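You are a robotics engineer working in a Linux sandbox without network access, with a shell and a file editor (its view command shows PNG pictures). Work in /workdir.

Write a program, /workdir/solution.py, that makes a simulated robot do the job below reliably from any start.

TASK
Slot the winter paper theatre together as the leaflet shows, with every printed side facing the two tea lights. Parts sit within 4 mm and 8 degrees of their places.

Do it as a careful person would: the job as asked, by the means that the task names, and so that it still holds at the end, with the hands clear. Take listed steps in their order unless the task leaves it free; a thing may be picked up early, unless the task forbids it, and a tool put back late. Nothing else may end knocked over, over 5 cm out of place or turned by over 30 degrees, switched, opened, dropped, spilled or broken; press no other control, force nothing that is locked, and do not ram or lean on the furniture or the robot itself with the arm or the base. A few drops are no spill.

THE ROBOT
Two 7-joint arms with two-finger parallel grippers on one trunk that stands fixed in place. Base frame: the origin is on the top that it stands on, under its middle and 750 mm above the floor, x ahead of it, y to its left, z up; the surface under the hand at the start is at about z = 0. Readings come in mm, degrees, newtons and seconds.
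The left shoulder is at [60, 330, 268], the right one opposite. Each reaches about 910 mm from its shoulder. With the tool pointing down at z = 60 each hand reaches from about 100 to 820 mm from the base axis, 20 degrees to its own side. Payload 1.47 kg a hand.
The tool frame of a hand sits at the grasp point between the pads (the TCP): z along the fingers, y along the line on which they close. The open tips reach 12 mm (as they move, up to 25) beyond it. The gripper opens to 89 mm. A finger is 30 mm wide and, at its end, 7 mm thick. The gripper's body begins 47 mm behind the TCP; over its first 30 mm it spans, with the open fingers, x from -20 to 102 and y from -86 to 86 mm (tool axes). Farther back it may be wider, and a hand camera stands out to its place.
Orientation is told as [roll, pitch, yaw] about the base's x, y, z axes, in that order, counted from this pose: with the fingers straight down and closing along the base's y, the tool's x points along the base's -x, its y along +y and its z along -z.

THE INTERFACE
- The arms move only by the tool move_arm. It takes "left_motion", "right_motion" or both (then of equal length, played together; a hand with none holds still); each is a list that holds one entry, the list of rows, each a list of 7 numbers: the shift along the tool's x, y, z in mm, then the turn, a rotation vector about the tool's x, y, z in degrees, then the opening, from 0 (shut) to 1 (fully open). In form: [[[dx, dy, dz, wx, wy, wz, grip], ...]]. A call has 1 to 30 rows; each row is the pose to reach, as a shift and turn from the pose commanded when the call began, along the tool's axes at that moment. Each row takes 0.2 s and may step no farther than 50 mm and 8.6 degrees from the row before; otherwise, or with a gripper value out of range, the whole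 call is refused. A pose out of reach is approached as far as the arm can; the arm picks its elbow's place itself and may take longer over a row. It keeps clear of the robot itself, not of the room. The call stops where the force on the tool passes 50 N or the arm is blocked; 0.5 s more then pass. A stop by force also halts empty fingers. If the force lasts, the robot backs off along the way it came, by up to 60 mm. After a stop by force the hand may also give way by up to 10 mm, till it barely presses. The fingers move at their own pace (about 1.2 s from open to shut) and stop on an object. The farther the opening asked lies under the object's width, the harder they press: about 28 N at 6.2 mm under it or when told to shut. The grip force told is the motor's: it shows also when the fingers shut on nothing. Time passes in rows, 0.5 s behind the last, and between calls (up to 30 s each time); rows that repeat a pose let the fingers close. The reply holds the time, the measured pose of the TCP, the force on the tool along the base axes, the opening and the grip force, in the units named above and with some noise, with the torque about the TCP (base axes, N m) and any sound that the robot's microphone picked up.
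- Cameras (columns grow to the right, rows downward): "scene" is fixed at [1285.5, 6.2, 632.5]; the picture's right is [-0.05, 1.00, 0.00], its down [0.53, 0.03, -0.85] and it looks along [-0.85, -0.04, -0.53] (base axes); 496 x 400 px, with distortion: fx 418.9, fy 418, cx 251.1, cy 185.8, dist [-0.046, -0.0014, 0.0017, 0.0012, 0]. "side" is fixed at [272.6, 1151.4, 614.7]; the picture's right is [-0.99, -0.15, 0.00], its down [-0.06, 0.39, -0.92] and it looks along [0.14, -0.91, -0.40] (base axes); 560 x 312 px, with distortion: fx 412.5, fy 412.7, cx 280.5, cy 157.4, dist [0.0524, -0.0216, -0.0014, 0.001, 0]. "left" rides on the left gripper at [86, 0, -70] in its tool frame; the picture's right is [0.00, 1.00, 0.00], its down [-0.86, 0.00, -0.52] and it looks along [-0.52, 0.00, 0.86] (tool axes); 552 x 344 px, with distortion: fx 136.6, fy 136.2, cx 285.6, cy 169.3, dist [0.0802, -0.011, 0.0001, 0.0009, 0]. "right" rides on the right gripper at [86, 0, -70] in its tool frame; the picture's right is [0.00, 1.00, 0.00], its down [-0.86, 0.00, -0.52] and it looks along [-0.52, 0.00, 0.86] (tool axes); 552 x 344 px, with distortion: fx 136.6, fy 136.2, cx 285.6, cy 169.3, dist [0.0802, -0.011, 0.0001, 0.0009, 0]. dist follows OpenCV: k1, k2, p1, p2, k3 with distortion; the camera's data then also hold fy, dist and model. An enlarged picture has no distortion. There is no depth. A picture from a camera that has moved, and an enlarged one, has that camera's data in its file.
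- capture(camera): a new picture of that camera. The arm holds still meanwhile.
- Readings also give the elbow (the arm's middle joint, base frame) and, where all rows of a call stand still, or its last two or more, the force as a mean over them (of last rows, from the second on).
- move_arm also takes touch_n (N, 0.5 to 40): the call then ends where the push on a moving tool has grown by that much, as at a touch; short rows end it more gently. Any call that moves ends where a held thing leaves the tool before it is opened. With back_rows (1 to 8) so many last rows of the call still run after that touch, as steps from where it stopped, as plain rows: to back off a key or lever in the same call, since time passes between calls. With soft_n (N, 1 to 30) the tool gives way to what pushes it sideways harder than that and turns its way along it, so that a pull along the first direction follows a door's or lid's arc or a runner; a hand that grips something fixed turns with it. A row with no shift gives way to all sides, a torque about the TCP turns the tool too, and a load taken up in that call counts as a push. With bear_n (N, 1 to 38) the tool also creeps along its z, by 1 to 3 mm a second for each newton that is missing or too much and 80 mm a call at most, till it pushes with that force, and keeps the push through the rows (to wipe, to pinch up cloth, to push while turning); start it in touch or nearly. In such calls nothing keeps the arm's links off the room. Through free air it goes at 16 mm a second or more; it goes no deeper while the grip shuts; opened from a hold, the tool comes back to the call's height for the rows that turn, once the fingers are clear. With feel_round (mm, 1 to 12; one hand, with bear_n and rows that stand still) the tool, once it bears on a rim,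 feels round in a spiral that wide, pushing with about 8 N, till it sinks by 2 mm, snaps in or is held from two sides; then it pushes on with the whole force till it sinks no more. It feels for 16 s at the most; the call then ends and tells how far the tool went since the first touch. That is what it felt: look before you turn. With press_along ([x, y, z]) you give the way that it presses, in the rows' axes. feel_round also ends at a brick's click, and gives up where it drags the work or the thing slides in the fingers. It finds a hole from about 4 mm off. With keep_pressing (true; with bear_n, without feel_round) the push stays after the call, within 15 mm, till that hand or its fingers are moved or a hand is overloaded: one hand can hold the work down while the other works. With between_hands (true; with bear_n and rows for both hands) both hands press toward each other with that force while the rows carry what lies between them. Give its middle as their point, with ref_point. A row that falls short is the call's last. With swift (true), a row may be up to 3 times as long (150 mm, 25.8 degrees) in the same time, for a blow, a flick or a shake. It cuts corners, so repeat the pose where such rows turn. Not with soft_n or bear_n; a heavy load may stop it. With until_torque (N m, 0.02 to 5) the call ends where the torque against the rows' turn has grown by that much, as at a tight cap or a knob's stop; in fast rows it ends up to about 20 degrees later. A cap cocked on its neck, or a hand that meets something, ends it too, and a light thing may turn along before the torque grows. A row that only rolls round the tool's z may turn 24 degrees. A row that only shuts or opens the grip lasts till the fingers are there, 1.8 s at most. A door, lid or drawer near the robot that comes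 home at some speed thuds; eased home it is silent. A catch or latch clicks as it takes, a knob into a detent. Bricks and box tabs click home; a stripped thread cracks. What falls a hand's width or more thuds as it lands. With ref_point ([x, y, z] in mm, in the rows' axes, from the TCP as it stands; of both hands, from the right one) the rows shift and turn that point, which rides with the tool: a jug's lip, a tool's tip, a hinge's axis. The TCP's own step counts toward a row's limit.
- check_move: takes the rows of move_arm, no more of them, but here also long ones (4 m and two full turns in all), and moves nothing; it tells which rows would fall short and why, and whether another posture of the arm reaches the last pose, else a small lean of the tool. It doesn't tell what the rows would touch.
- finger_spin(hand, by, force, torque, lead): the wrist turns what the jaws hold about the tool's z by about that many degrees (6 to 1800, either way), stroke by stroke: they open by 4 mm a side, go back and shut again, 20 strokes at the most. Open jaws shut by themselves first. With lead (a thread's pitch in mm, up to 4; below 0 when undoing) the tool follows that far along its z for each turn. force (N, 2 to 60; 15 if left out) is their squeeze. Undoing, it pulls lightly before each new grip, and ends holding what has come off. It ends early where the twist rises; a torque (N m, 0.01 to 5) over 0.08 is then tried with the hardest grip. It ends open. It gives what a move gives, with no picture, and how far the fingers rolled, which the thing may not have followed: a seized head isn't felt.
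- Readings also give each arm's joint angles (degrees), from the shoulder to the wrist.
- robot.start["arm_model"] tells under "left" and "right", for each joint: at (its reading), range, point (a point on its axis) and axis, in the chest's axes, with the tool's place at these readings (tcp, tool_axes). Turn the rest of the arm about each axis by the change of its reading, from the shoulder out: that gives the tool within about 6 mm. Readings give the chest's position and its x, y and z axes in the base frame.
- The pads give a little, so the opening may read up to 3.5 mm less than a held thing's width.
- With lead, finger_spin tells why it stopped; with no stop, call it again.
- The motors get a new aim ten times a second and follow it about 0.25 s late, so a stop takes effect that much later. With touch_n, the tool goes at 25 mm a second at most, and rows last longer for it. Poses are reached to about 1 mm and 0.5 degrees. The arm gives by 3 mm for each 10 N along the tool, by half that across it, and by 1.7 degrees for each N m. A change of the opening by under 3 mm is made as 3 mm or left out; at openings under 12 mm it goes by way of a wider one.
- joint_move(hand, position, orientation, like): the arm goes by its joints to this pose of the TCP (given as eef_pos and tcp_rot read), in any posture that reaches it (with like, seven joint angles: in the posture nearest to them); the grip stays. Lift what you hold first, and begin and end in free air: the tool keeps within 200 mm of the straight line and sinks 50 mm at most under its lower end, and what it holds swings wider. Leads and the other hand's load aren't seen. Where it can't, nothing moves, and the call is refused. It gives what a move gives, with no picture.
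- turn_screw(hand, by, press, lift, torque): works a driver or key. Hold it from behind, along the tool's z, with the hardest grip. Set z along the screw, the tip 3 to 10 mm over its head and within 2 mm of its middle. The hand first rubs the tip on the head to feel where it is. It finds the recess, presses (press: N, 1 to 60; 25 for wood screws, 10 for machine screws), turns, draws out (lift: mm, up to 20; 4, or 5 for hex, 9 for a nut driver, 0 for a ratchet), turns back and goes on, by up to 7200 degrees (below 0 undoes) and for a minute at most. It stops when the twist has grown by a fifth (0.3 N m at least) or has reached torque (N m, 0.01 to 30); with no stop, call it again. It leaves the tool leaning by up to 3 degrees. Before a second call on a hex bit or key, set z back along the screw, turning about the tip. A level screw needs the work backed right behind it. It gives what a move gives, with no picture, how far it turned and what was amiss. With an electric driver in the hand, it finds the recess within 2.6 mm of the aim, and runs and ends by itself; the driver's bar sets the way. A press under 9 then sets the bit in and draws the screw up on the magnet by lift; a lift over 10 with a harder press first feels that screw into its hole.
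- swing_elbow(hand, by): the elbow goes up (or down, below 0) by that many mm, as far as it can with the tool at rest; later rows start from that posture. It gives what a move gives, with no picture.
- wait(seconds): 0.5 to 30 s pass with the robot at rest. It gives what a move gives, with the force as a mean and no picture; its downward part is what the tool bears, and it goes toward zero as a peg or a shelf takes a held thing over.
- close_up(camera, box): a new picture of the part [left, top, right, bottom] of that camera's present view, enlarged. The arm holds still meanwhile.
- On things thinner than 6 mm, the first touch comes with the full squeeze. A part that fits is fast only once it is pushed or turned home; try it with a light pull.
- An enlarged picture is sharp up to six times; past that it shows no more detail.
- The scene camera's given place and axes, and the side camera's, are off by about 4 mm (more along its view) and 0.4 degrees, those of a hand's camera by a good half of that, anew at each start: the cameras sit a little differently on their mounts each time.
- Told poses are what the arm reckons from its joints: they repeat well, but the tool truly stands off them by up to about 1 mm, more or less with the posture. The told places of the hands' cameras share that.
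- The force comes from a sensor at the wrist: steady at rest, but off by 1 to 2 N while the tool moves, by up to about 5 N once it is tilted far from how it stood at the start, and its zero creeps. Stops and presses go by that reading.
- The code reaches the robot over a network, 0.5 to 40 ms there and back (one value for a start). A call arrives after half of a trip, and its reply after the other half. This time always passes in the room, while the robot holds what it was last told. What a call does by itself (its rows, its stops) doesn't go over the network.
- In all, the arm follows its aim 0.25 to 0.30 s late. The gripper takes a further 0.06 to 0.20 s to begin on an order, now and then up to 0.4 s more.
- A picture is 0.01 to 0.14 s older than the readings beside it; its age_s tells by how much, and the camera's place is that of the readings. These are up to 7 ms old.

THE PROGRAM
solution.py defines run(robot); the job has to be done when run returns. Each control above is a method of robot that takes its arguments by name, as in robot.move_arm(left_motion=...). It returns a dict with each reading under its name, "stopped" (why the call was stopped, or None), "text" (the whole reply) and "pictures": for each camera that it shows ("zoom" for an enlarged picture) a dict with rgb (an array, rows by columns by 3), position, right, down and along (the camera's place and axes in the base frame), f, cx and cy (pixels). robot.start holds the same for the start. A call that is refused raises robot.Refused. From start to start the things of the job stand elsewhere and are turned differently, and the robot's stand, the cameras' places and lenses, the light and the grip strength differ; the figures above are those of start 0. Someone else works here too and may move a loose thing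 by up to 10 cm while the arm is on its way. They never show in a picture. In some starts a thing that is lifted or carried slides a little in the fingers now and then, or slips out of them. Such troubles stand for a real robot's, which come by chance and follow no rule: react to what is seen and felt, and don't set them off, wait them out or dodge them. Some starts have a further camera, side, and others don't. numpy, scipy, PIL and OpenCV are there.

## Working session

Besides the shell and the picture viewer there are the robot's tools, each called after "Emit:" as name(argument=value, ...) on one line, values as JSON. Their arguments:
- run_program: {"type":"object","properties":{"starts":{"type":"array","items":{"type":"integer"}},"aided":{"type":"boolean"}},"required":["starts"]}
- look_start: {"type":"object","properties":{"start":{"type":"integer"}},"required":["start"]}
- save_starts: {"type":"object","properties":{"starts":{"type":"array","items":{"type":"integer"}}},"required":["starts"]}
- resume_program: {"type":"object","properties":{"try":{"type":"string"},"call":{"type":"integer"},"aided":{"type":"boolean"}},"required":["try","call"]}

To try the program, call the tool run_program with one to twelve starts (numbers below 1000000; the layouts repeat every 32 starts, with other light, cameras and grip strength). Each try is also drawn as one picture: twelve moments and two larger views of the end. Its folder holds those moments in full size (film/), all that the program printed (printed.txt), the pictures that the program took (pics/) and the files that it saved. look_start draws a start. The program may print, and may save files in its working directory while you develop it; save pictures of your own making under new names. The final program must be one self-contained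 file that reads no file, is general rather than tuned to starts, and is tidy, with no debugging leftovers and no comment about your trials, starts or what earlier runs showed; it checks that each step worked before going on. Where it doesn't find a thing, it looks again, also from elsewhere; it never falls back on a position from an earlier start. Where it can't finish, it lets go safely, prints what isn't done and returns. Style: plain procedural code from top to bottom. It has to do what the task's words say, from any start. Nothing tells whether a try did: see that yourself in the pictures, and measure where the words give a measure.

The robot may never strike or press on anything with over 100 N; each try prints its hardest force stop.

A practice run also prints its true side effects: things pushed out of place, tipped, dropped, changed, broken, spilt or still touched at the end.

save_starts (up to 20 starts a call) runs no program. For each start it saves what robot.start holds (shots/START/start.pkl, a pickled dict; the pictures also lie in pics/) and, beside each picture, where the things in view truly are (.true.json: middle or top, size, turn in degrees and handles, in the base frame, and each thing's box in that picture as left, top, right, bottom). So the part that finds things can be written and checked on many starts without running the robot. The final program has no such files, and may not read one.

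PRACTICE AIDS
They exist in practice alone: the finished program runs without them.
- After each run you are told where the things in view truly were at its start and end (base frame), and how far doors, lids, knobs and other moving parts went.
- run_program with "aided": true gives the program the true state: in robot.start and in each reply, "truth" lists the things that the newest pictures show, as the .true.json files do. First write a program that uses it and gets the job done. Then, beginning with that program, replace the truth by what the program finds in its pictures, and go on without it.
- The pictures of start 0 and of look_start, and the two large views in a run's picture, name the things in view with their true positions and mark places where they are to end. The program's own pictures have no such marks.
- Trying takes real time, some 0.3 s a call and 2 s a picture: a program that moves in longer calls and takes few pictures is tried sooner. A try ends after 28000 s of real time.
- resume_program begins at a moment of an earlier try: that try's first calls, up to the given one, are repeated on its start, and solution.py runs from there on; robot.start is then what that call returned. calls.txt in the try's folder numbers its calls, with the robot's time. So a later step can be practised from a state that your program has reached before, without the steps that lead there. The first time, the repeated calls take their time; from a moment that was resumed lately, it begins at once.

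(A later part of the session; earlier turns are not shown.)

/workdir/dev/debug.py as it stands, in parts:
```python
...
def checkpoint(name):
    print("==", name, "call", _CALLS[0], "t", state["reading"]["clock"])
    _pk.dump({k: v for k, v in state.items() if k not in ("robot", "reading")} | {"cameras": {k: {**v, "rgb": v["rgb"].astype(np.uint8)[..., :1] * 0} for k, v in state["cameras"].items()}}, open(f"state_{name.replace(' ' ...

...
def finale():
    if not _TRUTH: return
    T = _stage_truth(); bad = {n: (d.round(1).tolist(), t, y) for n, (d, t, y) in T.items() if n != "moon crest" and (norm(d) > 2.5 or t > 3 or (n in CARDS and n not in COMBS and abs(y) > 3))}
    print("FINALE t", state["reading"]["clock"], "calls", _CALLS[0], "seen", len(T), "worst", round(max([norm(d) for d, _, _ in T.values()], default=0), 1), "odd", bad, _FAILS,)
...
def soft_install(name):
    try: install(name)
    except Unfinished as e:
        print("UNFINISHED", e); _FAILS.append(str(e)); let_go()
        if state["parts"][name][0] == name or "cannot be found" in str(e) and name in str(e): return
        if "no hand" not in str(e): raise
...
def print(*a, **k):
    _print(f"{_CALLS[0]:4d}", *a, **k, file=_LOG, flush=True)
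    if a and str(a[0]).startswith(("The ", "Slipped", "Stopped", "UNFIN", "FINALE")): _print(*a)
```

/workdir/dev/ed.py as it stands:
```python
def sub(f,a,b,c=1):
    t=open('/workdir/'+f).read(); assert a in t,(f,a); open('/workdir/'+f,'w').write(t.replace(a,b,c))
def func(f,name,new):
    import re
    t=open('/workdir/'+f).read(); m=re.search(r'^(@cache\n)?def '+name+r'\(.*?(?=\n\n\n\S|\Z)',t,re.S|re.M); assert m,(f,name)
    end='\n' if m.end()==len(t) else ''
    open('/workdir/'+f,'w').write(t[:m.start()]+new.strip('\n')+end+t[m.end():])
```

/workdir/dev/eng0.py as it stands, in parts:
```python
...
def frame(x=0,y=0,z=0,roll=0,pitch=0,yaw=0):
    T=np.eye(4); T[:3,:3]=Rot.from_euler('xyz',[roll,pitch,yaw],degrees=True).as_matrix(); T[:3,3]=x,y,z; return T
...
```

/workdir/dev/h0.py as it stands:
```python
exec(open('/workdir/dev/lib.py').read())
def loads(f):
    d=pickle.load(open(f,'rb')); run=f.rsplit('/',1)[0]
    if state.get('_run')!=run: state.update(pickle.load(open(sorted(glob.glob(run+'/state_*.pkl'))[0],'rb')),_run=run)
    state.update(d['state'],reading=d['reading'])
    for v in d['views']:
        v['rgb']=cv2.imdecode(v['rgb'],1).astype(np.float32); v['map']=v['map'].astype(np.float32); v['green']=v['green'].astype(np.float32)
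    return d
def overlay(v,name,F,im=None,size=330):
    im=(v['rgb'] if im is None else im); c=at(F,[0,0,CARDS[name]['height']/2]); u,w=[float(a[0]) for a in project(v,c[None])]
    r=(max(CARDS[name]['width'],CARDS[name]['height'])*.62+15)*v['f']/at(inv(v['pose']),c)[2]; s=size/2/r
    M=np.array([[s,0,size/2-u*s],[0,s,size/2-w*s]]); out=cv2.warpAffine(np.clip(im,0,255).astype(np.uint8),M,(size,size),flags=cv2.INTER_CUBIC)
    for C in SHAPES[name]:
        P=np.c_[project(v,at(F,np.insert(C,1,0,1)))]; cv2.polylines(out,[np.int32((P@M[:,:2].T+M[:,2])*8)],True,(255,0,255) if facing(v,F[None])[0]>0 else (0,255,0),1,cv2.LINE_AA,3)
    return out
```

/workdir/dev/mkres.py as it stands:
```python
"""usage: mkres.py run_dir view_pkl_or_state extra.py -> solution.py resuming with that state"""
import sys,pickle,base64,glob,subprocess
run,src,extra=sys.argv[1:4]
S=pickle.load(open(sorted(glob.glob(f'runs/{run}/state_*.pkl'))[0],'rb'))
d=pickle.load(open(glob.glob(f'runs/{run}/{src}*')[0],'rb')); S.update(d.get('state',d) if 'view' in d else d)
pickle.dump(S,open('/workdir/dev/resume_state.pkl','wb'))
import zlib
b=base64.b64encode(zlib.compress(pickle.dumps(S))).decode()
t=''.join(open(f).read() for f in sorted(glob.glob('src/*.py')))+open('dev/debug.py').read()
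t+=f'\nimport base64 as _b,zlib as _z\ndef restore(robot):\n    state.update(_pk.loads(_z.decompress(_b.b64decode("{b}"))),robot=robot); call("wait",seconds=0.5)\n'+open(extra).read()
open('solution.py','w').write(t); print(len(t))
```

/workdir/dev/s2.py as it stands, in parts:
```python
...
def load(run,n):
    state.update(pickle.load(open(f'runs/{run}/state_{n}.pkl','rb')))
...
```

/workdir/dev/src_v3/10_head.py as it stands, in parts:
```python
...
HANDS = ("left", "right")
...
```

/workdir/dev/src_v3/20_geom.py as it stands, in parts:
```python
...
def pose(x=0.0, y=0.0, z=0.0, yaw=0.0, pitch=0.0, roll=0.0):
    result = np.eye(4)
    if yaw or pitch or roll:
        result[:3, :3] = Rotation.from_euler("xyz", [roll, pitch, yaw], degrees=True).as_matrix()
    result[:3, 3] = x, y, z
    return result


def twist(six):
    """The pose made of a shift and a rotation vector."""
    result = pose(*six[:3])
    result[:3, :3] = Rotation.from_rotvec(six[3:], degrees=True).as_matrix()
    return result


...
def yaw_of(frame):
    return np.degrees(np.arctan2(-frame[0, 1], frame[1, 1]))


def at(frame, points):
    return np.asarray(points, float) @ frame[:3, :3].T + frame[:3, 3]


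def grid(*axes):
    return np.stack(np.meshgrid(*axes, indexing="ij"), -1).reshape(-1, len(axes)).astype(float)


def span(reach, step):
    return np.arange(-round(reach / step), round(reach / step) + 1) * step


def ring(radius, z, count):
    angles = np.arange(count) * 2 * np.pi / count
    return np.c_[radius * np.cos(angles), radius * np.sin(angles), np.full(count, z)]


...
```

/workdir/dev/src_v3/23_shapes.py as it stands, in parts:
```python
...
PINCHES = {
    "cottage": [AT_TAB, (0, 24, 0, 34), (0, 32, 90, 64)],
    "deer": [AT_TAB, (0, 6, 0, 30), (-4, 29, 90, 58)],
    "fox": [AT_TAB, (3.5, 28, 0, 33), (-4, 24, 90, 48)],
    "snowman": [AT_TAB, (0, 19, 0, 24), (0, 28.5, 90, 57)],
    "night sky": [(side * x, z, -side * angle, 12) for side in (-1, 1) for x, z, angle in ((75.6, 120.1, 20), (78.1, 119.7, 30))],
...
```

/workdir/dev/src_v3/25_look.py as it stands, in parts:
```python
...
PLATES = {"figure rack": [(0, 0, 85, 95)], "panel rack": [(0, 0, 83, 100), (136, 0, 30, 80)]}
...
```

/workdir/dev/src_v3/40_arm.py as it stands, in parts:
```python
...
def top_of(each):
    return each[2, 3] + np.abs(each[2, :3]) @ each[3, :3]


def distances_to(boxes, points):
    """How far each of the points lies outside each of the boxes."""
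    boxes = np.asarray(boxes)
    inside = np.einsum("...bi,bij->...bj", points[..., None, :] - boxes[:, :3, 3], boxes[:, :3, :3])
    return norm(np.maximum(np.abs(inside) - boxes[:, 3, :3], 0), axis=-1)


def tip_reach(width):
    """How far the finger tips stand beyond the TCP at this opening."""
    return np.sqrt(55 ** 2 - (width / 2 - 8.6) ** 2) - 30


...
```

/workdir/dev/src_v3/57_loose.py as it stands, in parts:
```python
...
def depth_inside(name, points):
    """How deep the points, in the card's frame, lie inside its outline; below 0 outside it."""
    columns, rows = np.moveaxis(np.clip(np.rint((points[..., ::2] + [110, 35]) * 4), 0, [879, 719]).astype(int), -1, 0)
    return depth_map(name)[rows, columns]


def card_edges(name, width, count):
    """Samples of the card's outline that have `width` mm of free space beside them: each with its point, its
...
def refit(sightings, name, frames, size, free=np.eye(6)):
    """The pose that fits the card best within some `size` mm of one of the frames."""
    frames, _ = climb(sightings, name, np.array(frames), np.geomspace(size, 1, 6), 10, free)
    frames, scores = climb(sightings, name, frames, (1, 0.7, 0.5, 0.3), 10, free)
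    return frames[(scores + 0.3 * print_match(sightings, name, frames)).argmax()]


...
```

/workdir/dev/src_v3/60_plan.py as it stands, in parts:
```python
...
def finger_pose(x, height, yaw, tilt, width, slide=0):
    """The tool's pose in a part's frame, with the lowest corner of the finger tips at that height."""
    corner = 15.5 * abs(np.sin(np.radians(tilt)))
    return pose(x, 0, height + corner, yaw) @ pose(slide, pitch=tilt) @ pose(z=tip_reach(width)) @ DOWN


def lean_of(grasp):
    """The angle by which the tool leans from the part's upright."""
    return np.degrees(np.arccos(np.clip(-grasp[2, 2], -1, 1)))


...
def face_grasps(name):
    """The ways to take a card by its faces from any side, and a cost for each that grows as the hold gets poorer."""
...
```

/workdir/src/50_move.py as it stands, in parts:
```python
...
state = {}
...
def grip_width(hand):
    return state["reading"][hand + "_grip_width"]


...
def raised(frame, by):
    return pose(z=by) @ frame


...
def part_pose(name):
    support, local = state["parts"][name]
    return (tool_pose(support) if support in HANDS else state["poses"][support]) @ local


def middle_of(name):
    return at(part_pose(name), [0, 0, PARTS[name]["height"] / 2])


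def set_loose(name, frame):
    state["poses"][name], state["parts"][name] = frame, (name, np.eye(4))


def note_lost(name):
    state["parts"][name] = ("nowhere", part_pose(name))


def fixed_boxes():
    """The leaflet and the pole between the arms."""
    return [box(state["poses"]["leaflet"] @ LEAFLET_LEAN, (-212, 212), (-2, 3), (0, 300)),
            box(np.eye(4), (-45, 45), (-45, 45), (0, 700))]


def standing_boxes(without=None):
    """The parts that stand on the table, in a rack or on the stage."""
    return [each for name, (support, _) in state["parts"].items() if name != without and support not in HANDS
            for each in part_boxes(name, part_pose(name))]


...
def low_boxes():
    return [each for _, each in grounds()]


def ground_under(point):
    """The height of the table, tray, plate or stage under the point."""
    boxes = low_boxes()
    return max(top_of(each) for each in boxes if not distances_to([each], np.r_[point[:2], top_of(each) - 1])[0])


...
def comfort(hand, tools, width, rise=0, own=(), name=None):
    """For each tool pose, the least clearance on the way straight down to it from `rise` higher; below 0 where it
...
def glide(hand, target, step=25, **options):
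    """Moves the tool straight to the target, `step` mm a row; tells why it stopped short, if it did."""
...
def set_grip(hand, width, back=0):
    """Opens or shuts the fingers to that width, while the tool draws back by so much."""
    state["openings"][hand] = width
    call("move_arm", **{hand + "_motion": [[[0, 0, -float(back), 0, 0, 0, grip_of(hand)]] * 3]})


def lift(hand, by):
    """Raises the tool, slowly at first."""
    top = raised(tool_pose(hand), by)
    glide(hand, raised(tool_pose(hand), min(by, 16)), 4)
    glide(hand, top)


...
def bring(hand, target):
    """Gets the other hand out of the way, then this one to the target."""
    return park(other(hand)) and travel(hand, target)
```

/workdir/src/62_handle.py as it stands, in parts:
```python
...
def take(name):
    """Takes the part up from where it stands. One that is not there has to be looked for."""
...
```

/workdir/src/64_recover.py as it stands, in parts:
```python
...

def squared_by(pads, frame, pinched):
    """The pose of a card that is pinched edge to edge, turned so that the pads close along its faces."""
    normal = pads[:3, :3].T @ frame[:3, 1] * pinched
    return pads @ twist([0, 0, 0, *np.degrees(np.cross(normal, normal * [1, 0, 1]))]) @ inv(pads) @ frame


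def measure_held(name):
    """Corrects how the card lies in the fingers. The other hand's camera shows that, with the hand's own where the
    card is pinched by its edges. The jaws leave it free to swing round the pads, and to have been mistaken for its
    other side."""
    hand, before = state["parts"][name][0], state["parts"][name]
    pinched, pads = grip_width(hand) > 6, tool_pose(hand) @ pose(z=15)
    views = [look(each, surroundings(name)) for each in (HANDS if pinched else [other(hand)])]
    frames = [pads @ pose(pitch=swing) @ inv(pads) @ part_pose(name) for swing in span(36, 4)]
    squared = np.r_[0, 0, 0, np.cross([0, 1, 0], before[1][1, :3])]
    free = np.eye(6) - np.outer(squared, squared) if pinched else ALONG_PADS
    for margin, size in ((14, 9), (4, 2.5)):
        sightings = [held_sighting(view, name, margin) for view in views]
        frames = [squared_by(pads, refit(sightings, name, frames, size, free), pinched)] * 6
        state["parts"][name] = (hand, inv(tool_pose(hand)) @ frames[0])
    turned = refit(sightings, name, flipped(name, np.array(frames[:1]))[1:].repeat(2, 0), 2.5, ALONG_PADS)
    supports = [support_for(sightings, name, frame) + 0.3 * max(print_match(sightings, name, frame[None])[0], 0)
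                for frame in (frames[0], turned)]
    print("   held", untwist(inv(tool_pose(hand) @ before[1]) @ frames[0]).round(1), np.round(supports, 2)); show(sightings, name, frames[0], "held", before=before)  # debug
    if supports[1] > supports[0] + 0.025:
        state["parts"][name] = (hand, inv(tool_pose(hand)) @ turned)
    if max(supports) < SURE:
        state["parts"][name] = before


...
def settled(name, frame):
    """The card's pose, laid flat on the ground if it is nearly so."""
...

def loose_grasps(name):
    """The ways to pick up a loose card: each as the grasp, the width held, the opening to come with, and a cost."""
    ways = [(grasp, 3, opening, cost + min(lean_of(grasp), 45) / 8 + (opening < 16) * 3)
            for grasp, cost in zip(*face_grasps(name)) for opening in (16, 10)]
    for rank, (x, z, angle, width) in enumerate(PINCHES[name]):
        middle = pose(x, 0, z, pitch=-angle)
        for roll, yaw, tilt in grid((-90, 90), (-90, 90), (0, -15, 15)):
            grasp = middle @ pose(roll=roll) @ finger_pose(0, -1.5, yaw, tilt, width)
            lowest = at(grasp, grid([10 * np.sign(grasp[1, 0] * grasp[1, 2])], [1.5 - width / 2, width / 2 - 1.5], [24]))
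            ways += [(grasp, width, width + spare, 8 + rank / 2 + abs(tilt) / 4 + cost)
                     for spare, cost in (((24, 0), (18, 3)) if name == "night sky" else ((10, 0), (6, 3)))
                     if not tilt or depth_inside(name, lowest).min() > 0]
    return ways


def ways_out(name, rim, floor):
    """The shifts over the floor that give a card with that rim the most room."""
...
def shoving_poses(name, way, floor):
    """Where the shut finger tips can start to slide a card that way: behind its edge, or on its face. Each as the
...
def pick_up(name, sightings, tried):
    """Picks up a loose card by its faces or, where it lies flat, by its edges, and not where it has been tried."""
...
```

```bash
cd /workdir && cat > dev/x_gap.py <<'E'

def lay(name, frame):
    hand, held = state["parts"][name]
    bring(hand, raised(frame @ inv(held), 90)); glide(hand, frame @ inv(held), 4, touch_n=3)
    print("INJECT", name); w = state["openings"][hand]
    set_grip(hand, grip_width(hand) + 40); lift(hand, 90); note_lost(name)
def run(robot):
    restore(robot)
    name = "second comb"; checkpoint(name); take(name)
    hand, held = state["parts"][name]
    F = max((state["poses"]["panel rack"] @ pose(111, 0, 15) @ pose(pitch=-25) @ pose(yaw=y) for y in (90, -90)), key=lambda F: F[:3, 0] @ part_pose(name)[:3, 0])
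    lay(name, F)
    soft_install(name); finale()
E
python dev/mkres.py 030_start2 state_second_comb dev/x_gap.py
```

```text
118740
```

Emit:
resume_program(try="030_start2", call=342, aided=true)

```text
start 2: the program crashed; ended at 569 s after 20 calls; force stops 0; side effects: none; picture: runs/031_start2/film.png
truly, at the start (base frame, mm): theatre stage middle [413.0, -89.0, 9.0], turned -144.0 degrees; curtain panel middle [704.0, -257.0, 61.0], turned 138.0 degrees; icicle panel middle [759.0, -196.0, 61.0], turned 138.0 degrees; forest panel middle [678.0, -285.0, 61.0], turned 138.0 degrees; hill panel middle [732.0, -226.0, 61.0], turned 138.0 degrees; night sky panel middle [651.0, -314.0, 61.0], turned 138.0 degrees; card cottage middle [251.0, 101.0, 37.0], turned 128.0 degrees; card deer middle [209.0, 154.0, 34.0], turned 128.0 degrees; card fox middle [270.0, 165.0, 29.0], turned 128.0 degrees; card snowman middle [232.0, 214.0, 34.0], turned 128.0 degrees; card sleigh middle [312.0, 113.0, 23.0], turned 128.0 degrees; notched comb middle [619.0, -176.0, 20.0], turned -132.0 degrees; battery tea light middle [198.0, 271.0, 23.0], turned 62.0 degrees; notched comb middle [592.0, -151.0, 20.0], turned -132.0 degrees; battery tea light middle [302.0, 280.0, 23.0], turned -10.0 degrees; star crest middle [186.0, 94.0, 28.0], turned 128.0 degrees
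truly, at the end (base frame, mm): theatre stage middle [409.0, -92.0, 9.0], turned -145.0 degrees; curtain panel middle [389.0, -63.0, 62.0], turned -145.0 degrees; icicle panel middle [406.0, -88.0, 62.0], turned -145.0 degrees; forest panel middle [424.0, -112.0, 62.0], turned -145.0 degrees; hill panel middle [441.0, -137.0, 62.0], turned -145.0 degrees; night sky panel middle [458.0, -162.0, 62.0], turned -145.0 degrees; card cottage middle [431.0, -162.0, 38.0], turned -145.0 degrees; card deer middle [447.0, -114.0, 35.0], turned -145.0 degrees; card fox middle [391.0, -117.0, 30.0], turned -145.0 degrees; card snowman middle [431.0, -52.0, 35.0], turned -145.0 degrees; card sleigh middle [312.0, 113.0, 23.0], turned 128.0 degrees; notched comb middle [634.0, -190.0, 15.0], turned -133.0 degrees; battery tea light middle [198.0, 271.0, 23.0], turned 62.0 degrees; notched comb middle [476.0, -76.0, 117.0], turned 125.0 degrees; battery tea light middle [302.0, 280.0, 23.0], turned -10.0 degrees; star crest middle [186.0, 94.0, 28.0], turned 128.0 degrees
Traceback (most recent call last):
  File "solution.py", line 2097, in run
    lay(name, F)
    ~~~^^^^^^^^^
  File "solution.py", line 2091, in lay
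    set_grip(hand, grip_width(hand) + 40); lift(hand, 90); note_lost(name)
    ~~~~~~~~^^^^^^^^^^^^^^^^^^^^^^^^^^^^^
  File "solution.py", line 754, in set_grip
    call("move_arm", **{hand + "_motion": [[[0, 0, -float(back), 0, 0, 0, grip_of(hand)]] * 3]})
    ~~~~^^^^^^^^^^^^^^^^^^^^^^^^^^^^^^^^^^^^^^^^^^^^^^^^^^^^^^^^^^^^^^^^^^^^^^^^^^^^^^^^^^^^^^^^
  File "solution.py", line 2010, in call
    r = _call(control, **a)
  File "solution.py", line 567, in call
    raise Dropped
<run_path>.Dropped
```

```bash
cd /workdir && sed -i 's/set_grip(hand, grip_width(hand) + 40); lift(hand, 90); note_lost(name)/note_lost(name); set_grip(hand, grip_width(hand) + 40); lift(hand, 90)/; s/pose(111, 0, 15) @ pose(pitch=-25)/pose(114, 0, 15) @ pose(pitch=-35)/' dev/x_gap.py && python dev/mkres.py 030_start2 state_second_comb dev/x_gap.py
```

```text
118740
```

Emit:
resume_program(try="030_start2", call=342, aided=true)

```text
start 2: the program ran to its end; ended at 607 s after 41 calls; force stops 0; side effects: none; picture: runs/032_start2/film.png
truly, at the start (base frame, mm): theatre stage middle [413.0, -89.0, 9.0], turned -144.0 degrees; curtain panel middle [704.0, -257.0, 61.0], turned 138.0 degrees; icicle panel middle [759.0, -196.0, 61.0], turned 138.0 degrees; forest panel middle [678.0, -285.0, 61.0], turned 138.0 degrees; hill panel middle [732.0, -226.0, 61.0], turned 138.0 degrees; night sky panel middle [651.0, -314.0, 61.0], turned 138.0 degrees; card cottage middle [251.0, 101.0, 37.0], turned 128.0 degrees; card deer middle [209.0, 154.0, 34.0], turned 128.0 degrees; card fox middle [270.0, 165.0, 29.0], turned 128.0 degrees; card snowman middle [232.0, 214.0, 34.0], turned 128.0 degrees; card sleigh middle [312.0, 113.0, 23.0], turned 128.0 degrees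; notched comb middle [619.0, -176.0, 20.0], turned -132.0 degrees; battery tea light middle [198.0, 271.0, 23.0], turned 62.0 degrees; notched comb middle [592.0, -151.0, 20.0], turned -132.0 degrees; battery tea light middle [302.0, 280.0, 23.0], turned -10.0 degrees; star crest middle [186.0, 94.0, 28.0], turned 128.0 degrees
truly, at the end (base frame, mm): theatre stage middle [409.0, -92.0, 9.0], turned -145.0 degrees; curtain panel middle [389.0, -63.0, 62.0], turned -145.0 degrees; icicle panel middle [406.0, -88.0, 62.0], turned -145.0 degrees; forest panel middle [424.0, -112.0, 62.0], turned -145.0 degrees; hill panel middle [441.0, -137.0, 62.0], turned -145.0 degrees; night sky panel middle [458.0, -162.0, 62.0], turned -145.0 degrees; card deer middle [447.0, -114.0, 35.0], turned -145.0 degrees; card fox middle [391.0, -117.0, 30.0], turned -145.0 degrees; card snowman middle [431.0, -52.0, 35.0], turned -145.0 degrees; card sleigh middle [312.0, 113.0, 23.0], turned 128.0 degrees; notched comb middle [641.0, -194.0, 12.0], turned -132.0 degrees; battery tea light middle [198.0, 271.0, 23.0], turned 62.0 degrees; notched comb middle [476.0, -76.0, 117.0], turned 125.0 degrees; battery tea light middle [302.0, 280.0, 23.0], turned -10.0 degrees; star crest middle [186.0, 94.0, 28.0], turned 128.0 degrees; moon crest middle [149.0, 65.0, 28.0], turned 128.0 degrees
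UNFINISHED the second comb lies where no hand can take it
FINALE t 600.3 calls 41 seen 10 worst 1.1 odd {} ['the second comb lies where no hand can take it']
```

```bash
cd /workdir && grep -v "measure \|meet" $(ls -d runs/0* | tail -1)/log.txt | cut -c1-140 | head -60
```

```text
   1 == second comb call 1 t 540.1
   1 second comb right merit 28 grasp [ 0.  0. 43.  0.  0.  0.]
  13    gripped [-0.5  0.3 -0.3 -0.1  0.  -0. ] 2.9 25.5
  16    [ lifted [-1.5 -0.2  0.3] yaw 0 tilt 0 ] w 2.9 call 16
  19    STOP move_arm stopped in row 21 (right hand): the arm was blocked (upper arm on something outside); the commanded pose is now the me
  19 INJECT second comb
  40    found second comb [ 628. -185.    7.   68.   30.   41.] 0.75 4
  40 UNFINISHED the second comb lies where no hand can take it
  41 FINALE t 600.3 calls 41 seen 10 worst 1.1 odd {} ['the second comb lies where no hand can take it']
```

```bash
cd /workdir && cat > dev/s1.py <<'E'
exec(open('/workdir/dev/h0.py').read())
d=loads(sys.argv[1]); name=d['name']; set_loose(name,settled(name,d['frame']))
R=state['poses']['panel rack']; F=part_pose(name)
rim=at(F,card_edges(name,1,80)[0]); floor=ground_under(rim[rim[:,2].argmin()]); q=at(inv(R),rim); print('floor',floor,q.min(0),q.max(0))
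W=ways_out(name,rim,floor); print((W@R[:3,:3]).round())
for way in W[:3]:
    S=shoving_poses(name,way,floor); T=np.array([s[0] for s in S])
    for h in HANDS: print(h,np.array([comfort(h,pose(*way*s)@T,0,r,name=name) for s,r in ((0,80),(.5,0),(1,80))])[:,33:].round())
E
python dev/s1.py runs/032_start2/s0040_found_second_comb.pkl; cp runs/032_start2/s0040_found_second_comb.jpg v/a.jpg; python -c "
import cv2; cv2.imwrite('/workdir/v/a.png',cv2.imread('/workdir/v/a.jpg')[:330])"
```

```text
floor 4.9680243451920285 [ 76.42 -71.57   7.31] [104.98  68.44  16.71]
[]
```

View /workdir/v/a.png

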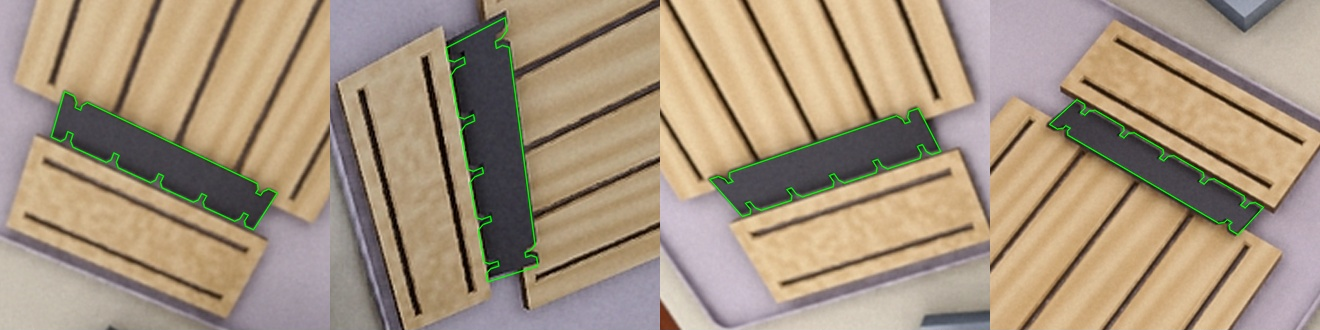

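```bash
cd /workdir && cat > /tmp/e.py <<'E'
exec(open('/workdir/dev/ed.py').read())
func('src/64_recover.py','ways_out','''def ways_out(name, rim, floor):
    """The shifts over the floor that give a card with that rim the most room."""
    middle = middle_of(name)
    walls = np.array([each for each in standing_boxes(name) + low_boxes() + fixed_boxes() if top_of(each) > floor + 1])
    nearest = min((state["poses"][thing] for thing in ("stage", *PLATES)), key=lambda each: norm(each[:3, 3] - middle))
    ways = at(pose(yaw=yaw_of(nearest)), np.concatenate([ring(length, 0, 24) for length in (20, 35, 50, 70, 95)]))
    gaps = distances_to(walls, rim * [1, 1, 0] + [0, 0, floor + 1.5] + ways[:, None])
    rooms = np.minimum((gaps - [40 * (top_of(each) > floor + 55) for each in walls]).min(2), 24)
    scores = rooms.min(1) + rooms.mean(1) - norm(ways, axis=1) / 10 - (norm(middle + ways, axis=1) - norm(middle)) / 12
    walls[:, 3, :3] = np.maximum(walls[:, 3, :3] - 1, 1.5)
    paths = ways[:, None, None] * np.linspace(0, 1, 25)[:, None, None]
    touching = np.array([(distances_to(walls, rim + path).min(2) == 0).sum(1) for path in paths])
    free = (touching.max(1) <= touching[:, 0]) & [ground_under(middle + way) == floor for way in ways]
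    return ways[free][np.argsort(-scores[free])[:8]]
''')
E
python /tmp/e.py; time python dev/s1.py runs/032_start2/s0040_found_second_comb.pkl; python dev/s1.py runs/030_start1/s0417_found_second_comb.pkl
```

```text
floor 4.9680243451920285 [ 76.42 -71.57   7.31] [104.98  68.44  16.71]
[[  0.  70.   0.]
 [  0.  95.   0.]
 [ -5.  19.   0.]
 [  0.  50.   0.]
 [ -5. -19.   0.]
 [  0.  35.   0.]
 [  0.  20.   0.]
 [ -0. -20.  -0.]]
left [[-213.  -10. -537. -198. -178. -214. -197. -178. -213. -203. -184. -219. -203. -184. -218.]
 [-163.    9. -434. -133.  -96. -150. -133.  -95. -150. -136. -106. -154. -136. -105. -154.]
 [-226.   -9. -539. -166. -147. -185. -166. -147. -185. -167. -148. -187. -167. -148. -187.]]
right [[ 32.  39.  11. -16. -15. -16. -16. -15. -16. -10.   8. -13. -10.   8. -13.]
 [ 33.  31.  19. -16. -15. -16. -16. -15. -16. -10.  20. -13. -10.  19. -13.]
 [ 30.  24.  19. -16. -15. -16. -16. -15. -16. -10.  28. -13. -10.  28. -13.]]
left [[-213.  -10. -537. -198. -178. -214. -197. -178. -213. -203. -184. -219. -203. -184. -218.]
 [-166.    4. -434. -128.  -85. -146. -128.  -85. -146. -131.  -91. -148. -131.  -91. -148.]
 [-239.  -11. -543. -164. -319. -184. -164. -319. -184. -164. -319. -184. -164. -319. -183.]]
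right [[ 32.  39.  11. -16. -15. -16. -16. -15. -16. -10.   8. -13. -10.   8. -13.]
 [ 32.  29.  21. -16. -15. -16. -16. -15. -16. -10.  23. -13. -10.  23. -13.]
 [ 27.  19.  15. -16. -15. -16. -16. -15. -16. -10.  33. -13. -10.  33. -13.]]
left [[-213.  -10. -537.  -75.  -79.  -82.  -75.  -79.  -82.  -75.  -83.  -78.  -75.  -83.  -78.]
 [-174.   -0. -440.  -60.  -59.  -63.  -60.  -59.  -63.  -63.  -58.  -61.  -62.  -58.  -61.]
 [-241.   -8. -549.  -82.  -75.  -98.  -82.  -75.  -98.  -78.  -75. -243.  -78.  -75. -231.]]
right [[ 32.  39.  11. -16. -16. -16. -16. -16. -16. -16. -16. -16. -16. -16. -16.]
 [ 34.  37.  13. -16. -16. -16. -16. -16. -16. -16. -16. -16. -16. -16. -16.]
 [ 35.  35.  14. -16. -16. -16. -16. -16. -16. -16. -16. -16. -16. -16. -16.]]
floor 4.761645518140375 [ 86.38 -69.97   8.04] [114.48  70.04  19.12]
[[  0.  70.   0.]
 [  0.  95.   0.]
 [  0.  50.   0.]
 [  5.  19.   0.]
 [  0.  35.   0.]
 [  0.  20.   0.]
 [  5. -19.  -0.]
 [ -0. -20.  -0.]]
left [[-426.  -25. -175. -214. -208. -220. -214. -208. -220. -231. -224. -237. -230. -224. -237.]
 [-359.  -10. -143. -250. -479. -158. -255. -491. -159. -158. -148. -160. -157. -148. -160.]
 [ -42.  -10. -381. -101. -462. -466. -459. -469. -466. -447. -473. -531. -447. -471. -544.]]
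right [[-10. -10. -10. -16. -16. -16. -16. -16. -16. -11. -14.  61. -11. -14.   5.]
 [-10. -10. -10. -16. -16. -16. -16. -16. -16. -11. -14.  71. -11. -14.  14.]
 [-10. -10. -10. -16. -16. -16. -16. -16. -16. -11. -14.  63. -11. -14.  -3.]]
left [[-426.  -25. -175. -214. -208. -220. -214. -208. -220. -231. -224. -237. -230. -224. -237.]
 [-249.  -10. -182. -474. -104. -402. -486. -104. -365. -491. -494. -343. -490. -493. -349.]
 [ -35.   -1. -133. -441. -435. -448. -441. -438. -455. -435. -437. -425. -434. -443. -424.]]
right [[-10. -10. -10. -16. -16. -16. -16. -16. -16. -11. -14.  61. -11. -14.   5.]
 [-10. -10. -10. -16. -16. -16. -16. -16. -16. -11. -14.  68. -11. -14.  14.]
 [-10.   6. -10. -16. -16. -16. -16. -16. -16. -11. -14.  57.  -8.  -8.  -7.]]
left [[-426.  -25. -175. -214. -208. -220. -214. -208. -220. -231. -224. -237. -230. -224. -237.]
 [-420.  -10. -165. -159. -150. -163. -159. -150. -163. -170. -165. -175. -170. -165. -175.]
 [-258.  -10. -439. -165. -156. -543. -165. -155. -542. -498. -482. -481. -498. -483. -480.]]
right [[-10. -10. -10. -16. -16. -16. -16. -16. -16. -11. -14.  61. -11. -14.   5.]
 [-10. -10. -10. -16. -16. -16. -16. -16. -16. -11. -14.  69. -11. -14.  15.]
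 [-10. -10. -10. -16. -16. -16. -16. -16. -16. -11. -14.  68. -11. -14.   0.]]
real	0m3.665s
user	0m3.805s
sys	0m0.060s
```

```bash
cd /workdir && sed -i 's/pose(114, 0, 15) @ pose(pitch=-35)/pose(113.5, 0, 15) @ pose(pitch=-25)/' dev/x_gap.py && python dev/mkres.py 030_start2 state_second_comb dev/x_gap.py
```

```text
119020
```

Emit:
resume_program(try="030_start2", call=342, aided=true)

```text
start 2: the program ran to its end; ended at 774 s after 124 calls; force stops 0; side effects: none; picture: runs/033_start2/film.png
truly, at the start (base frame, mm): theatre stage middle [413.0, -89.0, 9.0], turned -144.0 degrees; curtain panel middle [704.0, -257.0, 61.0], turned 138.0 degrees; icicle panel middle [759.0, -196.0, 61.0], turned 138.0 degrees; forest panel middle [678.0, -285.0, 61.0], turned 138.0 degrees; hill panel middle [732.0, -226.0, 61.0], turned 138.0 degrees; night sky panel middle [651.0, -314.0, 61.0], turned 138.0 degrees; card cottage middle [251.0, 101.0, 37.0], turned 128.0 degrees; card deer middle [209.0, 154.0, 34.0], turned 128.0 degrees; card fox middle [270.0, 165.0, 29.0], turned 128.0 degrees; card snowman middle [232.0, 214.0, 34.0], turned 128.0 degrees; card sleigh middle [312.0, 113.0, 23.0], turned 128.0 degrees; notched comb middle [619.0, -176.0, 20.0], turned -132.0 degrees; battery tea light middle [198.0, 271.0, 23.0], turned 62.0 degrees; notched comb middle [592.0, -151.0, 20.0], turned -132.0 degrees; battery tea light middle [302.0, 280.0, 23.0], turned -10.0 degrees; star crest middle [186.0, 94.0, 28.0], turned 128.0 degrees
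truly, at the end (base frame, mm): theatre stage middle [409.0, -92.0, 9.0], turned -145.0 degrees; curtain panel middle [389.0, -63.0, 62.0], turned -145.0 degrees; icicle panel middle [406.0, -88.0, 62.0], turned -145.0 degrees; forest panel middle [423.0, -112.0, 62.0], turned -145.0 degrees; hill panel middle [441.0, -137.0, 62.0], turned -145.0 degrees; night sky panel middle [458.0, -162.0, 62.0], turned -145.0 degrees; card deer middle [447.0, -114.0, 35.0], turned -145.0 degrees; card fox middle [391.0, -117.0, 30.0], turned -145.0 degrees; card snowman middle [431.0, -52.0, 35.0], turned -145.0 degrees; card sleigh middle [312.0, 113.0, 23.0], turned 128.0 degrees; notched comb middle [371.0, -149.0, 117.0], turned -55.0 degrees; battery tea light middle [198.0, 271.0, 23.0], turned 62.0 degrees; notched comb middle [476.0, -76.0, 117.0], turned 125.0 degrees; battery tea light middle [302.0, 280.0, 23.0], turned -10.0 degrees; star crest middle [186.0, 94.0, 28.0], turned 128.0 degrees; moon crest middle [149.0, 65.0, 28.0], turned 128.0 degrees
FINALE t 773.0 calls 124 seen 11 worst 1.1 odd {} []
```

```bash
cd /workdir && grep -v "measure \|meet" $(ls -d runs/0* | tail -1)/log.txt | cut -c1-140 | head -60
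```

```text
   1 == second comb call 1 t 540.1
   1 second comb right merit 28 grasp [ 0.  0. 43.  0.  0.  0.]
  13    gripped [ 0.2  0.  -0.9 -0.2  0.6  0.1] 3.2 25.8
  16    [ lifted [-2.2 -0.1  0.6] yaw 0 tilt 1 ] w 2.9 call 16
  19 INJECT second comb
  40    found second comb [ 620. -181.   12.   80.   35.   38.] 0.76 4
  40    shove second comb [-19.   4.   0.] right False 0 279
  45    touched 0.0
  46    shoved [-19.2   4.4  -0.1]
  66    found second comb [ 609. -179.   13.   85.   37.   35.] 0.53 4
  66    pick up second comb right 20 of 68 [-60.  23.  15.  90.   0.  -0.] 30 40
  71    close [-0.6 -0.   0.4 -0.   0.1 -0. ] 0.68
  74    reached [ 0.4  0.2  1.1  0.1 -0.1  0.2]
  75    shut 29.9
  77    deliver second comb right stage [64. 25.] [[-99.]]
  86    hand over right to left [ 0.  0. 45.  0.  0.  0.] [27. 27. 26. 26. 25. 25.]
  88    held [-0.5 -0.1 -0.3  0.  -0.2  0.2] [0.5  0.51]
  91    taken 3.2 [0.5, 2.1, 0.2]
 103    held [ 0.3 -0.  -2.2 -0.   0.   0. ] [0.78 0.78]
 103    deliver second comb left stage [64. 25.] [[29.]]
 116    [ near [0.4 1.  2.7] yaw 179 tilt 1 ] w 2.9 call 116
 117    lowered [ 0.2 -0.1  1.5 -0.2  0.1  0.1] short -1.5 [-0.1, -0.5, -0.5]
 119    [ placed [-1.1  1.  -0.1] yaw -180 tilt 0 ] w 14.8 call 119
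 124 FINALE t 773.0 calls 124 seen 11 worst 1.1 odd {} []
```

```bash
cd /workdir && sed -n '358,368p' runs/032_start2/calls.txt; cat > dev/x_go.py <<'E'

def run(robot):
    restore(robot)
    name = [n for n, (s, _) in state["parts"].items() if s == "nowhere"][0]; checkpoint(name)
    soft_install(name); finale()
E
python - <<'E'
import pickle
d=pickle.load(open('/workdir/runs/032_start2/s0040_found_second_comb.pkl','rb')); pickle.dump(d['state'],open('/workdir/runs/032_start2/z_state.pkl','wb')); print(d['state']['parts']['second comb'][0], d['state']['openings'])
E
python dev/mkres.py 032_start2 z_state dev/x_go.py
```

```text
358 559.5 s close_up
359 561.3 s joint_move
360 562.6 s wait
361 567.1 s move_arm
362 569.0 s move_arm
363 570.6 s move_arm
364 571.9 s move_arm
365 574.4 s joint_move
366 575.7 s wait
367 575.7 s close_up
368 579.0 s joint_move
nowhere {'left': 13.9, 'right': 42.9}
118712
```

Emit:
resume_program(try="032_start2", call=364, aided=true)

```text
start 2: the program ran to its end; ended at 1170 s after 267 calls; force stops 0; side effects: none; picture: runs/034_start2/film.png
truly, at the start (base frame, mm): theatre stage middle [413.0, -89.0, 9.0], turned -144.0 degrees; curtain panel middle [704.0, -257.0, 61.0], turned 138.0 degrees; icicle panel middle [759.0, -196.0, 61.0], turned 138.0 degrees; forest panel middle [678.0, -285.0, 61.0], turned 138.0 degrees; hill panel middle [732.0, -226.0, 61.0], turned 138.0 degrees; night sky panel middle [651.0, -314.0, 61.0], turned 138.0 degrees; card cottage middle [251.0, 101.0, 37.0], turned 128.0 degrees; card deer middle [209.0, 154.0, 34.0], turned 128.0 degrees; card fox middle [270.0, 165.0, 29.0], turned 128.0 degrees; card snowman middle [232.0, 214.0, 34.0], turned 128.0 degrees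; card sleigh middle [312.0, 113.0, 23.0], turned 128.0 degrees; notched comb middle [619.0, -176.0, 20.0], turned -132.0 degrees; battery tea light middle [198.0, 271.0, 23.0], turned 62.0 degrees; notched comb middle [592.0, -151.0, 20.0], turned -132.0 degrees; battery tea light middle [302.0, 280.0, 23.0], turned -10.0 degrees; star crest middle [186.0, 94.0, 28.0], turned 128.0 degrees
truly, at the end (base frame, mm): theatre stage middle [409.0, -92.0, 9.0], turned -145.0 degrees; curtain panel middle [389.0, -63.0, 62.0], turned -145.0 degrees; icicle panel middle [406.0, -88.0, 62.0], turned -145.0 degrees; forest panel middle [424.0, -112.0, 62.0], turned -145.0 degrees; hill panel middle [441.0, -137.0, 62.0], turned -145.0 degrees; night sky panel middle [458.0, -162.0, 62.0], turned -145.0 degrees; card deer middle [447.0, -114.0, 35.0], turned -145.0 degrees; card fox middle [391.0, -117.0, 30.0], turned -145.0 degrees; card snowman middle [431.0, -52.0, 35.0], turned -145.0 degrees; card sleigh middle [312.0, 113.0, 23.0], turned 128.0 degrees; notched comb middle [371.0, -149.0, 117.0], turned 125.0 degrees; battery tea light middle [198.0, 271.0, 23.0], turned 62.0 degrees; notched comb middle [476.0, -76.0, 117.0], turned 125.0 degrees; battery tea light middle [302.0, 280.0, 23.0], turned -10.0 degrees; star crest middle [186.0, 94.0, 28.0], turned 128.0 degrees; moon crest middle [149.0, 65.0, 28.0], turned 128.0 degrees
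FINALE t 1169.4 calls 267 seen 11 worst 1.1 odd {} []
```

```bash
cd /workdir && grep -v "measure \|meet" $(ls -d runs/0* | tail -1)/log.txt | cut -c1-140 | head -60
```

```text
   1 == second comb call 1 t 572.9
  19    found second comb [ 628. -185.    7.   68.   30.   41.] 0.76 4
  19    shove second comb [-48. -51.   0.] right True 1 275
  24    touched -1.3
  26    shoved [-50.3 -53.4  -0.8]
  46    found second comb [ 579. -236.    5.   62.   28.   42.] 0.72 4
  46    shove second comb [-18.   9.   0.] right False 0 251
  51    touched 2.7
  52    shoved [-17.    9.2  -2.5]
  72    found second comb [ 579. -236.    5.   63.   28.   42.] 0.71 4
  72    shove second comb [17. 11.  0.] right True 16 288
  77    touched -2.1
  79    shoved [10.8  6.2  0.1]
  99    found second comb [ 587. -228.    5.   62.   27.   42.] 0.71 4
  99    shove second comb [-14. -15.   0.] right True 14 311
 104    touched -1.8
 106    shoved [-16.6 -16.4  -0.3]
 126    found second comb [ 573. -243.    5.   62.   28.   42.] 0.69 4
 126    shove second comb [-14. -15.   0.] right True 14 292
 131    touched -1.8
 133    shoved [-16.5 -17.7  -0.2]
 153    found second comb [ 559. -258.    5.   62.   28.   42.] 0.68 4
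 153    shove second comb [17. 11.  0.] right False 0 201
 158    touched 2.3
 159    shoved [18.2 10.9  0. ]
 173    found second comb [ 559. -258.    5.   63.   28.   42.] 0.7 4
 173    shove second comb [17. 11.  0.] right False 0 201
 178    touched 2.3
 179    shoved [17.7 10.2  0.1]
 193    found second comb [ 561. -257.    6.  -33.   78. -114.] 0.69 4
 193    shove second comb [17. 11.  0.] right False 0 201
 198    touched 2.3
 199    shoved [16.8 10.4 -0.1]
 213    found second comb [ 562. -255.   11.   78.   29.   42.] 0.73 4
 213    pick up second comb right 18 of 58 [  60.   23.   15.   -0.  127. -127.] 30 40
 218    close [ 1.2  0.3  0.1  0.9 -0.2  0.4] 0.65
 221    reached [-0.1  0.1  1.6 -0.   0.1 -0. ]
 222    shut 29.9
 224    deliver second comb right stage [64. 25.] [[-99.]]
 230    hand over right to left [  0.   0.  45.   0.   0. 180.] [27. 27. 26. 26. 25. 25.]
 232    held [ 2.4  1.7 -1.3 -0.  -1.1 -1.6] [0.47 0.46]
 235    taken 3.6 [0.9, 1.3, 0.0]
 246    held [-3.1  0.   0.8  0.   0.8  0. ] [0.77 0.77]
 246    deliver second comb left stage [64. 25.] [[28.]]
 259    [ near [ 1.4 -0.7  1.3] yaw -180 tilt 0 ] w 2.9 call 259
 260    lowered [ 0.3  0.1  1.4 -0.1  0.  -0.1] short -1.4 [-0.1, -0.2, 0.4]
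 262    [ placed [ 1.2 -1.   0.1] yaw -180 tilt 0 ] w 14.8 call 262
 267 FINALE t 1169.4 calls 267 seen 11 worst 1.1 odd {} []
```

```bash
cd /workdir && cat > /tmp/e.py <<'E'
exec(open('/workdir/dev/ed.py').read())
func('src/64_recover.py','squared_by','''def slanted(pads, frame, slant):
    """The pose of a card that is pinched edge to edge, turned so that its normal has that share along the line on
    which the pads close."""
    normal = pads[:3, :3].T @ frame[:3, 1]
    wanted = normal * [1, 0, 1] / norm(normal[::2]) * np.sqrt(1 - slant ** 2) + [0, slant, 0]
    return pads @ twist([0, 0, 0, *np.degrees(np.cross(normal, wanted))]) @ inv(pads) @ frame
''')
sub('src/64_recover.py','''        frames = [squared_by(pads, refit(sightings, name, frames, size, free), pinched)] * 6
''','''        frame = refit(sightings, name, frames, size, free)
        frames = [slanted(pads, frame, before[1][1, 1]) if pinched else frame] * 6
''')
func('src/64_recover.py','loose_grasps','''def levelled(name, grasp, width):
    """A pinch as it is and, where the card lies askew, with the jaws level and as deep as its lower edge."""
    slope = np.arcsin((part_pose(name) @ grasp)[2, 1])
    if not 7 < np.degrees(abs(slope)) < 35:
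        return [(grasp, width)]
    across = width * np.cos(slope) + 3 * abs(np.sin(slope))
    middle = grasp @ pose(z=tip_reach(width), roll=np.degrees(slope))
    return [(grasp, width), (middle @ pose(z=width / 2 * abs(np.sin(slope)) - tip_reach(across)), across)]


def loose_grasps(name):
    """The ways to pick up a loose card: each as the grasp, the width held, the opening to come with, and a cost."""
    ways = [(grasp, 3, opening, cost + min(lean_of(grasp), 45) / 8 + (opening < 16) * 3)
            for grasp, cost in zip(*face_grasps(name)) for opening in (16, 10)]
    spares = (24, 18) if name == "night sky" else (10, 6)
    for rank, (x, z, angle, width) in enumerate(PINCHES[name]):
        for roll, yaw, tilt in grid((-90, 90), (-90, 90), (0, -15, 15)):
            square = pose(x, 0, z, pitch=-angle) @ pose(roll=roll) @ finger_pose(0, -1.5, yaw, tilt, width)
            lowest = at(square, grid([10 * np.sign(square[1, 0] * square[1, 2])], span(1, 2) * 0 + [1.5 - width / 2, width / 2 - 1.5], [24]))
            if not tilt or depth_inside(name, lowest).min() > 0:
                ways += [(grasp, across, across + spare, 8 + rank / 2 + abs(tilt) / 4 + 3 * narrow + 4 * askew)
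                         for askew, (grasp, across) in enumerate(levelled(name, square, width))
                         for narrow, spare in enumerate(spares)]
    return ways
''')
sub('src/64_recover.py','span(1, 2) * 0 + [1.5','[1.5')
E
python /tmp/e.py; cat > dev/s2.py <<'E'
exec(open('/workdir/dev/h0.py').read())
class Stop(Exception): pass
def set_grip(*a): raise Stop
for f in sys.argv[1:]:
    d=loads(f); name=d['name']; set_loose(name,settled(name,d['frame'])); t=time.time()
    try: pick_up(name,d['views'],[])
    except Stop: pass
    except Unfinished as e: print(e)
    print(f[5:],round(time.time()-t))
E
python - <<'E'
exec(open('/workdir/dev/h0.py').read())
d=loads('/workdir/runs/034_start2/s0046_found_second_comb.pkl'); name=d['name']; set_loose(name,d['frame'])
for g,w,o,c in loose_grasps(name):
    T=part_pose(name)@g
    if w>3 and o-w>8 and T[2,2]<-.5 and abs(g[0,3]-60)<1 : print(T[2,:3].round(2),w,at(T,[[0,w/2,tip_reach(w)],[0,-w/2,tip_reach(w)]])[:,2],c)
E
python dev/s2.py runs/034_start2/s00{46,99}_found*.pkl runs/034_start2/s0153_found*.pkl runs/030_start1/s0{594,891}_found*.pkl
```

```text
[-0.01  0.4  -0.91] 30 [14.54  2.42] 10.5
[-0.01  0.   -1.  ] 28.652949236409167 [2.42 2.42] 14.5
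[ 0.01 -0.4  -0.91] 30 [ 2.42 14.54] 10.5
[ 0.01 -0.   -1.  ] 28.652949236409167 [2.42 2.42] 14.5
   pick up second comb right 14 of 12 [-60.  16.  23.  -0. 151. -98.] 28.652949236409167 38.65294923640917
034_start2/s0046_found_second_comb.pkl 2
   pick up second comb right 14 of 12 [-60.  16.  23.  -0. 151. -98.] 28.662808764737463 38.66280876473746
034_start2/s0099_found_second_comb.pkl 2
   pick up second comb right 13 of 16 [-45.  16.  22.  -0. 151. -99.] 28.710146967861135 38.710146967861135
034_start2/s0153_found_second_comb.pkl 2
   pick up second comb right 18 of 18 [ 60. -23.  15.   0. 127. 127.] 30 40
030_start1/s0594_found_second_comb.pkl 2
   pick up second comb right 14 of 18 [ 45. -16.   8.   0. 101. 149.] 28.979919889571466 38.97991988957146
030_start1/s0891_found_second_comb.pkl 2
```

```bash
cd /workdir && sed -n '389,395p' runs/034_start2/calls.txt | tr '\n' ';'; python - <<'E'
import pickle
d=pickle.load(open('/workdir/runs/034_start2/s0046_found_second_comb.pkl','rb')); pickle.dump(d['state'],open('/workdir/runs/034_start2/z_state.pkl','wb'))
E
python dev/mkres.py 034_start2 z_state dev/x_go.py
```

```text
389 631.3 s move_arm;390 636.6 s move_arm;391 638.1 s move_arm;392 639.5 s move_arm;393 641.9 s joint_move;394 643.1 s wait;395 643.2 s close_up;119503
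```

Emit:
resume_program(try="034_start2", call=392, aided=true)

```text
start 2: the program ran to its end; ended at 787 s after 76 calls; force stops 0; side effects: none; picture: runs/035_start2/film.png
truly, at the start (base frame, mm): theatre stage middle [413.0, -89.0, 9.0], turned -144.0 degrees; curtain panel middle [704.0, -257.0, 61.0], turned 138.0 degrees; icicle panel middle [759.0, -196.0, 61.0], turned 138.0 degrees; forest panel middle [678.0, -285.0, 61.0], turned 138.0 degrees; hill panel middle [732.0, -226.0, 61.0], turned 138.0 degrees; night sky panel middle [651.0, -314.0, 61.0], turned 138.0 degrees; card cottage middle [251.0, 101.0, 37.0], turned 128.0 degrees; card deer middle [209.0, 154.0, 34.0], turned 128.0 degrees; card fox middle [270.0, 165.0, 29.0], turned 128.0 degrees; card snowman middle [232.0, 214.0, 34.0], turned 128.0 degrees; card sleigh middle [312.0, 113.0, 23.0], turned 128.0 degrees; notched comb middle [619.0, -176.0, 20.0], turned -132.0 degrees; battery tea light middle [198.0, 271.0, 23.0], turned 62.0 degrees; notched comb middle [592.0, -151.0, 20.0], turned -132.0 degrees; battery tea light middle [302.0, 280.0, 23.0], turned -10.0 degrees; star crest middle [186.0, 94.0, 28.0], turned 128.0 degrees
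truly, at the end (base frame, mm): theatre stage middle [409.0, -92.0, 9.0], turned -145.0 degrees; curtain panel middle [389.0, -63.0, 62.0], turned -145.0 degrees; icicle panel middle [406.0, -88.0, 62.0], turned -145.0 degrees; forest panel middle [424.0, -112.0, 62.0], turned -145.0 degrees; hill panel middle [441.0, -137.0, 62.0], turned -145.0 degrees; night sky panel middle [458.0, -162.0, 62.0], turned -145.0 degrees; card deer middle [447.0, -114.0, 35.0], turned -145.0 degrees; card fox middle [391.0, -117.0, 30.0], turned -145.0 degrees; card snowman middle [431.0, -52.0, 35.0], turned -145.0 degrees; card sleigh middle [312.0, 113.0, 23.0], turned 128.0 degrees; notched comb middle [371.0, -149.0, 117.0], turned 125.0 degrees; battery tea light middle [198.0, 271.0, 23.0], turned 62.0 degrees; notched comb middle [476.0, -76.0, 117.0], turned 125.0 degrees; battery tea light middle [302.0, 280.0, 23.0], turned -10.0 degrees; star crest middle [186.0, 94.0, 28.0], turned 128.0 degrees; moon crest middle [149.0, 65.0, 28.0], turned 128.0 degrees
FINALE t 786.6 calls 76 seen 10 worst 1.1 odd {} []
```

```bash
cd /workdir && R=$(ls -d runs/0* | tail -1); grep -v "measure \|meet" $R/log.txt | cut -c1-140 | head -40; python - $R <<'E'
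import cv2,numpy as np,glob,sys
a=[cv2.imread(f)[:330] for f in sorted(glob.glob(sys.argv[1]+'/s0*_held*.jpg'))]
cv2.imwrite('/workdir/v/a.png',np.hstack(a)[:,:1320])
E
```

```text
   1 == second comb call 1 t 640.5
  19    found second comb [ 579. -236.    4.   62.   28.   42.] 0.73 4
  19    pick up second comb right 14 of 12 [-60.  16.  22.  -0. 151. -99.] 28.699996688912744 38.69999668891275
  24    close [ 0.1  0.3  0.4  0.1 -0.2  0.2] 0.55
  27    reached [ 0.3 -0.9 -0.5 -0.3 -0.1 -0.2]
  28    shut 28.8
  30    deliver second comb right stage [64. 25.] [[-99.]]
  39    hand over right to left [ 30.   0.  45.   0.   0. 180.] [25. 23. 21. 21. 21. 18.]
  41    held [ 3.5  0.   1.  -0.  -0.3 -0. ] [0.4  0.39]
  44    taken 3.2 [-0.5, 1.0, -0.2]
  55    held [-1.   0.  -5.5  0.  -5.5 -0. ] [0.66 0.66]
  55    deliver second comb left stage [64. 25.] [[27.]]
  68    [ near [ 1.  -1.   1.8] yaw -180 tilt 0 ] w 2.9 call 68
  69    lowered [ 0.2  0.1  1.1 -0.1 -0.1 -0.1] short -1.1 [0.2, -0.2, -0.2]
  71    [ placed [ 1.  -1.  -0.2] yaw -180 tilt 0 ] w 14.8 call 71
  76 FINALE t 786.6 calls 76 seen 10 worst 1.1 odd {} []
```

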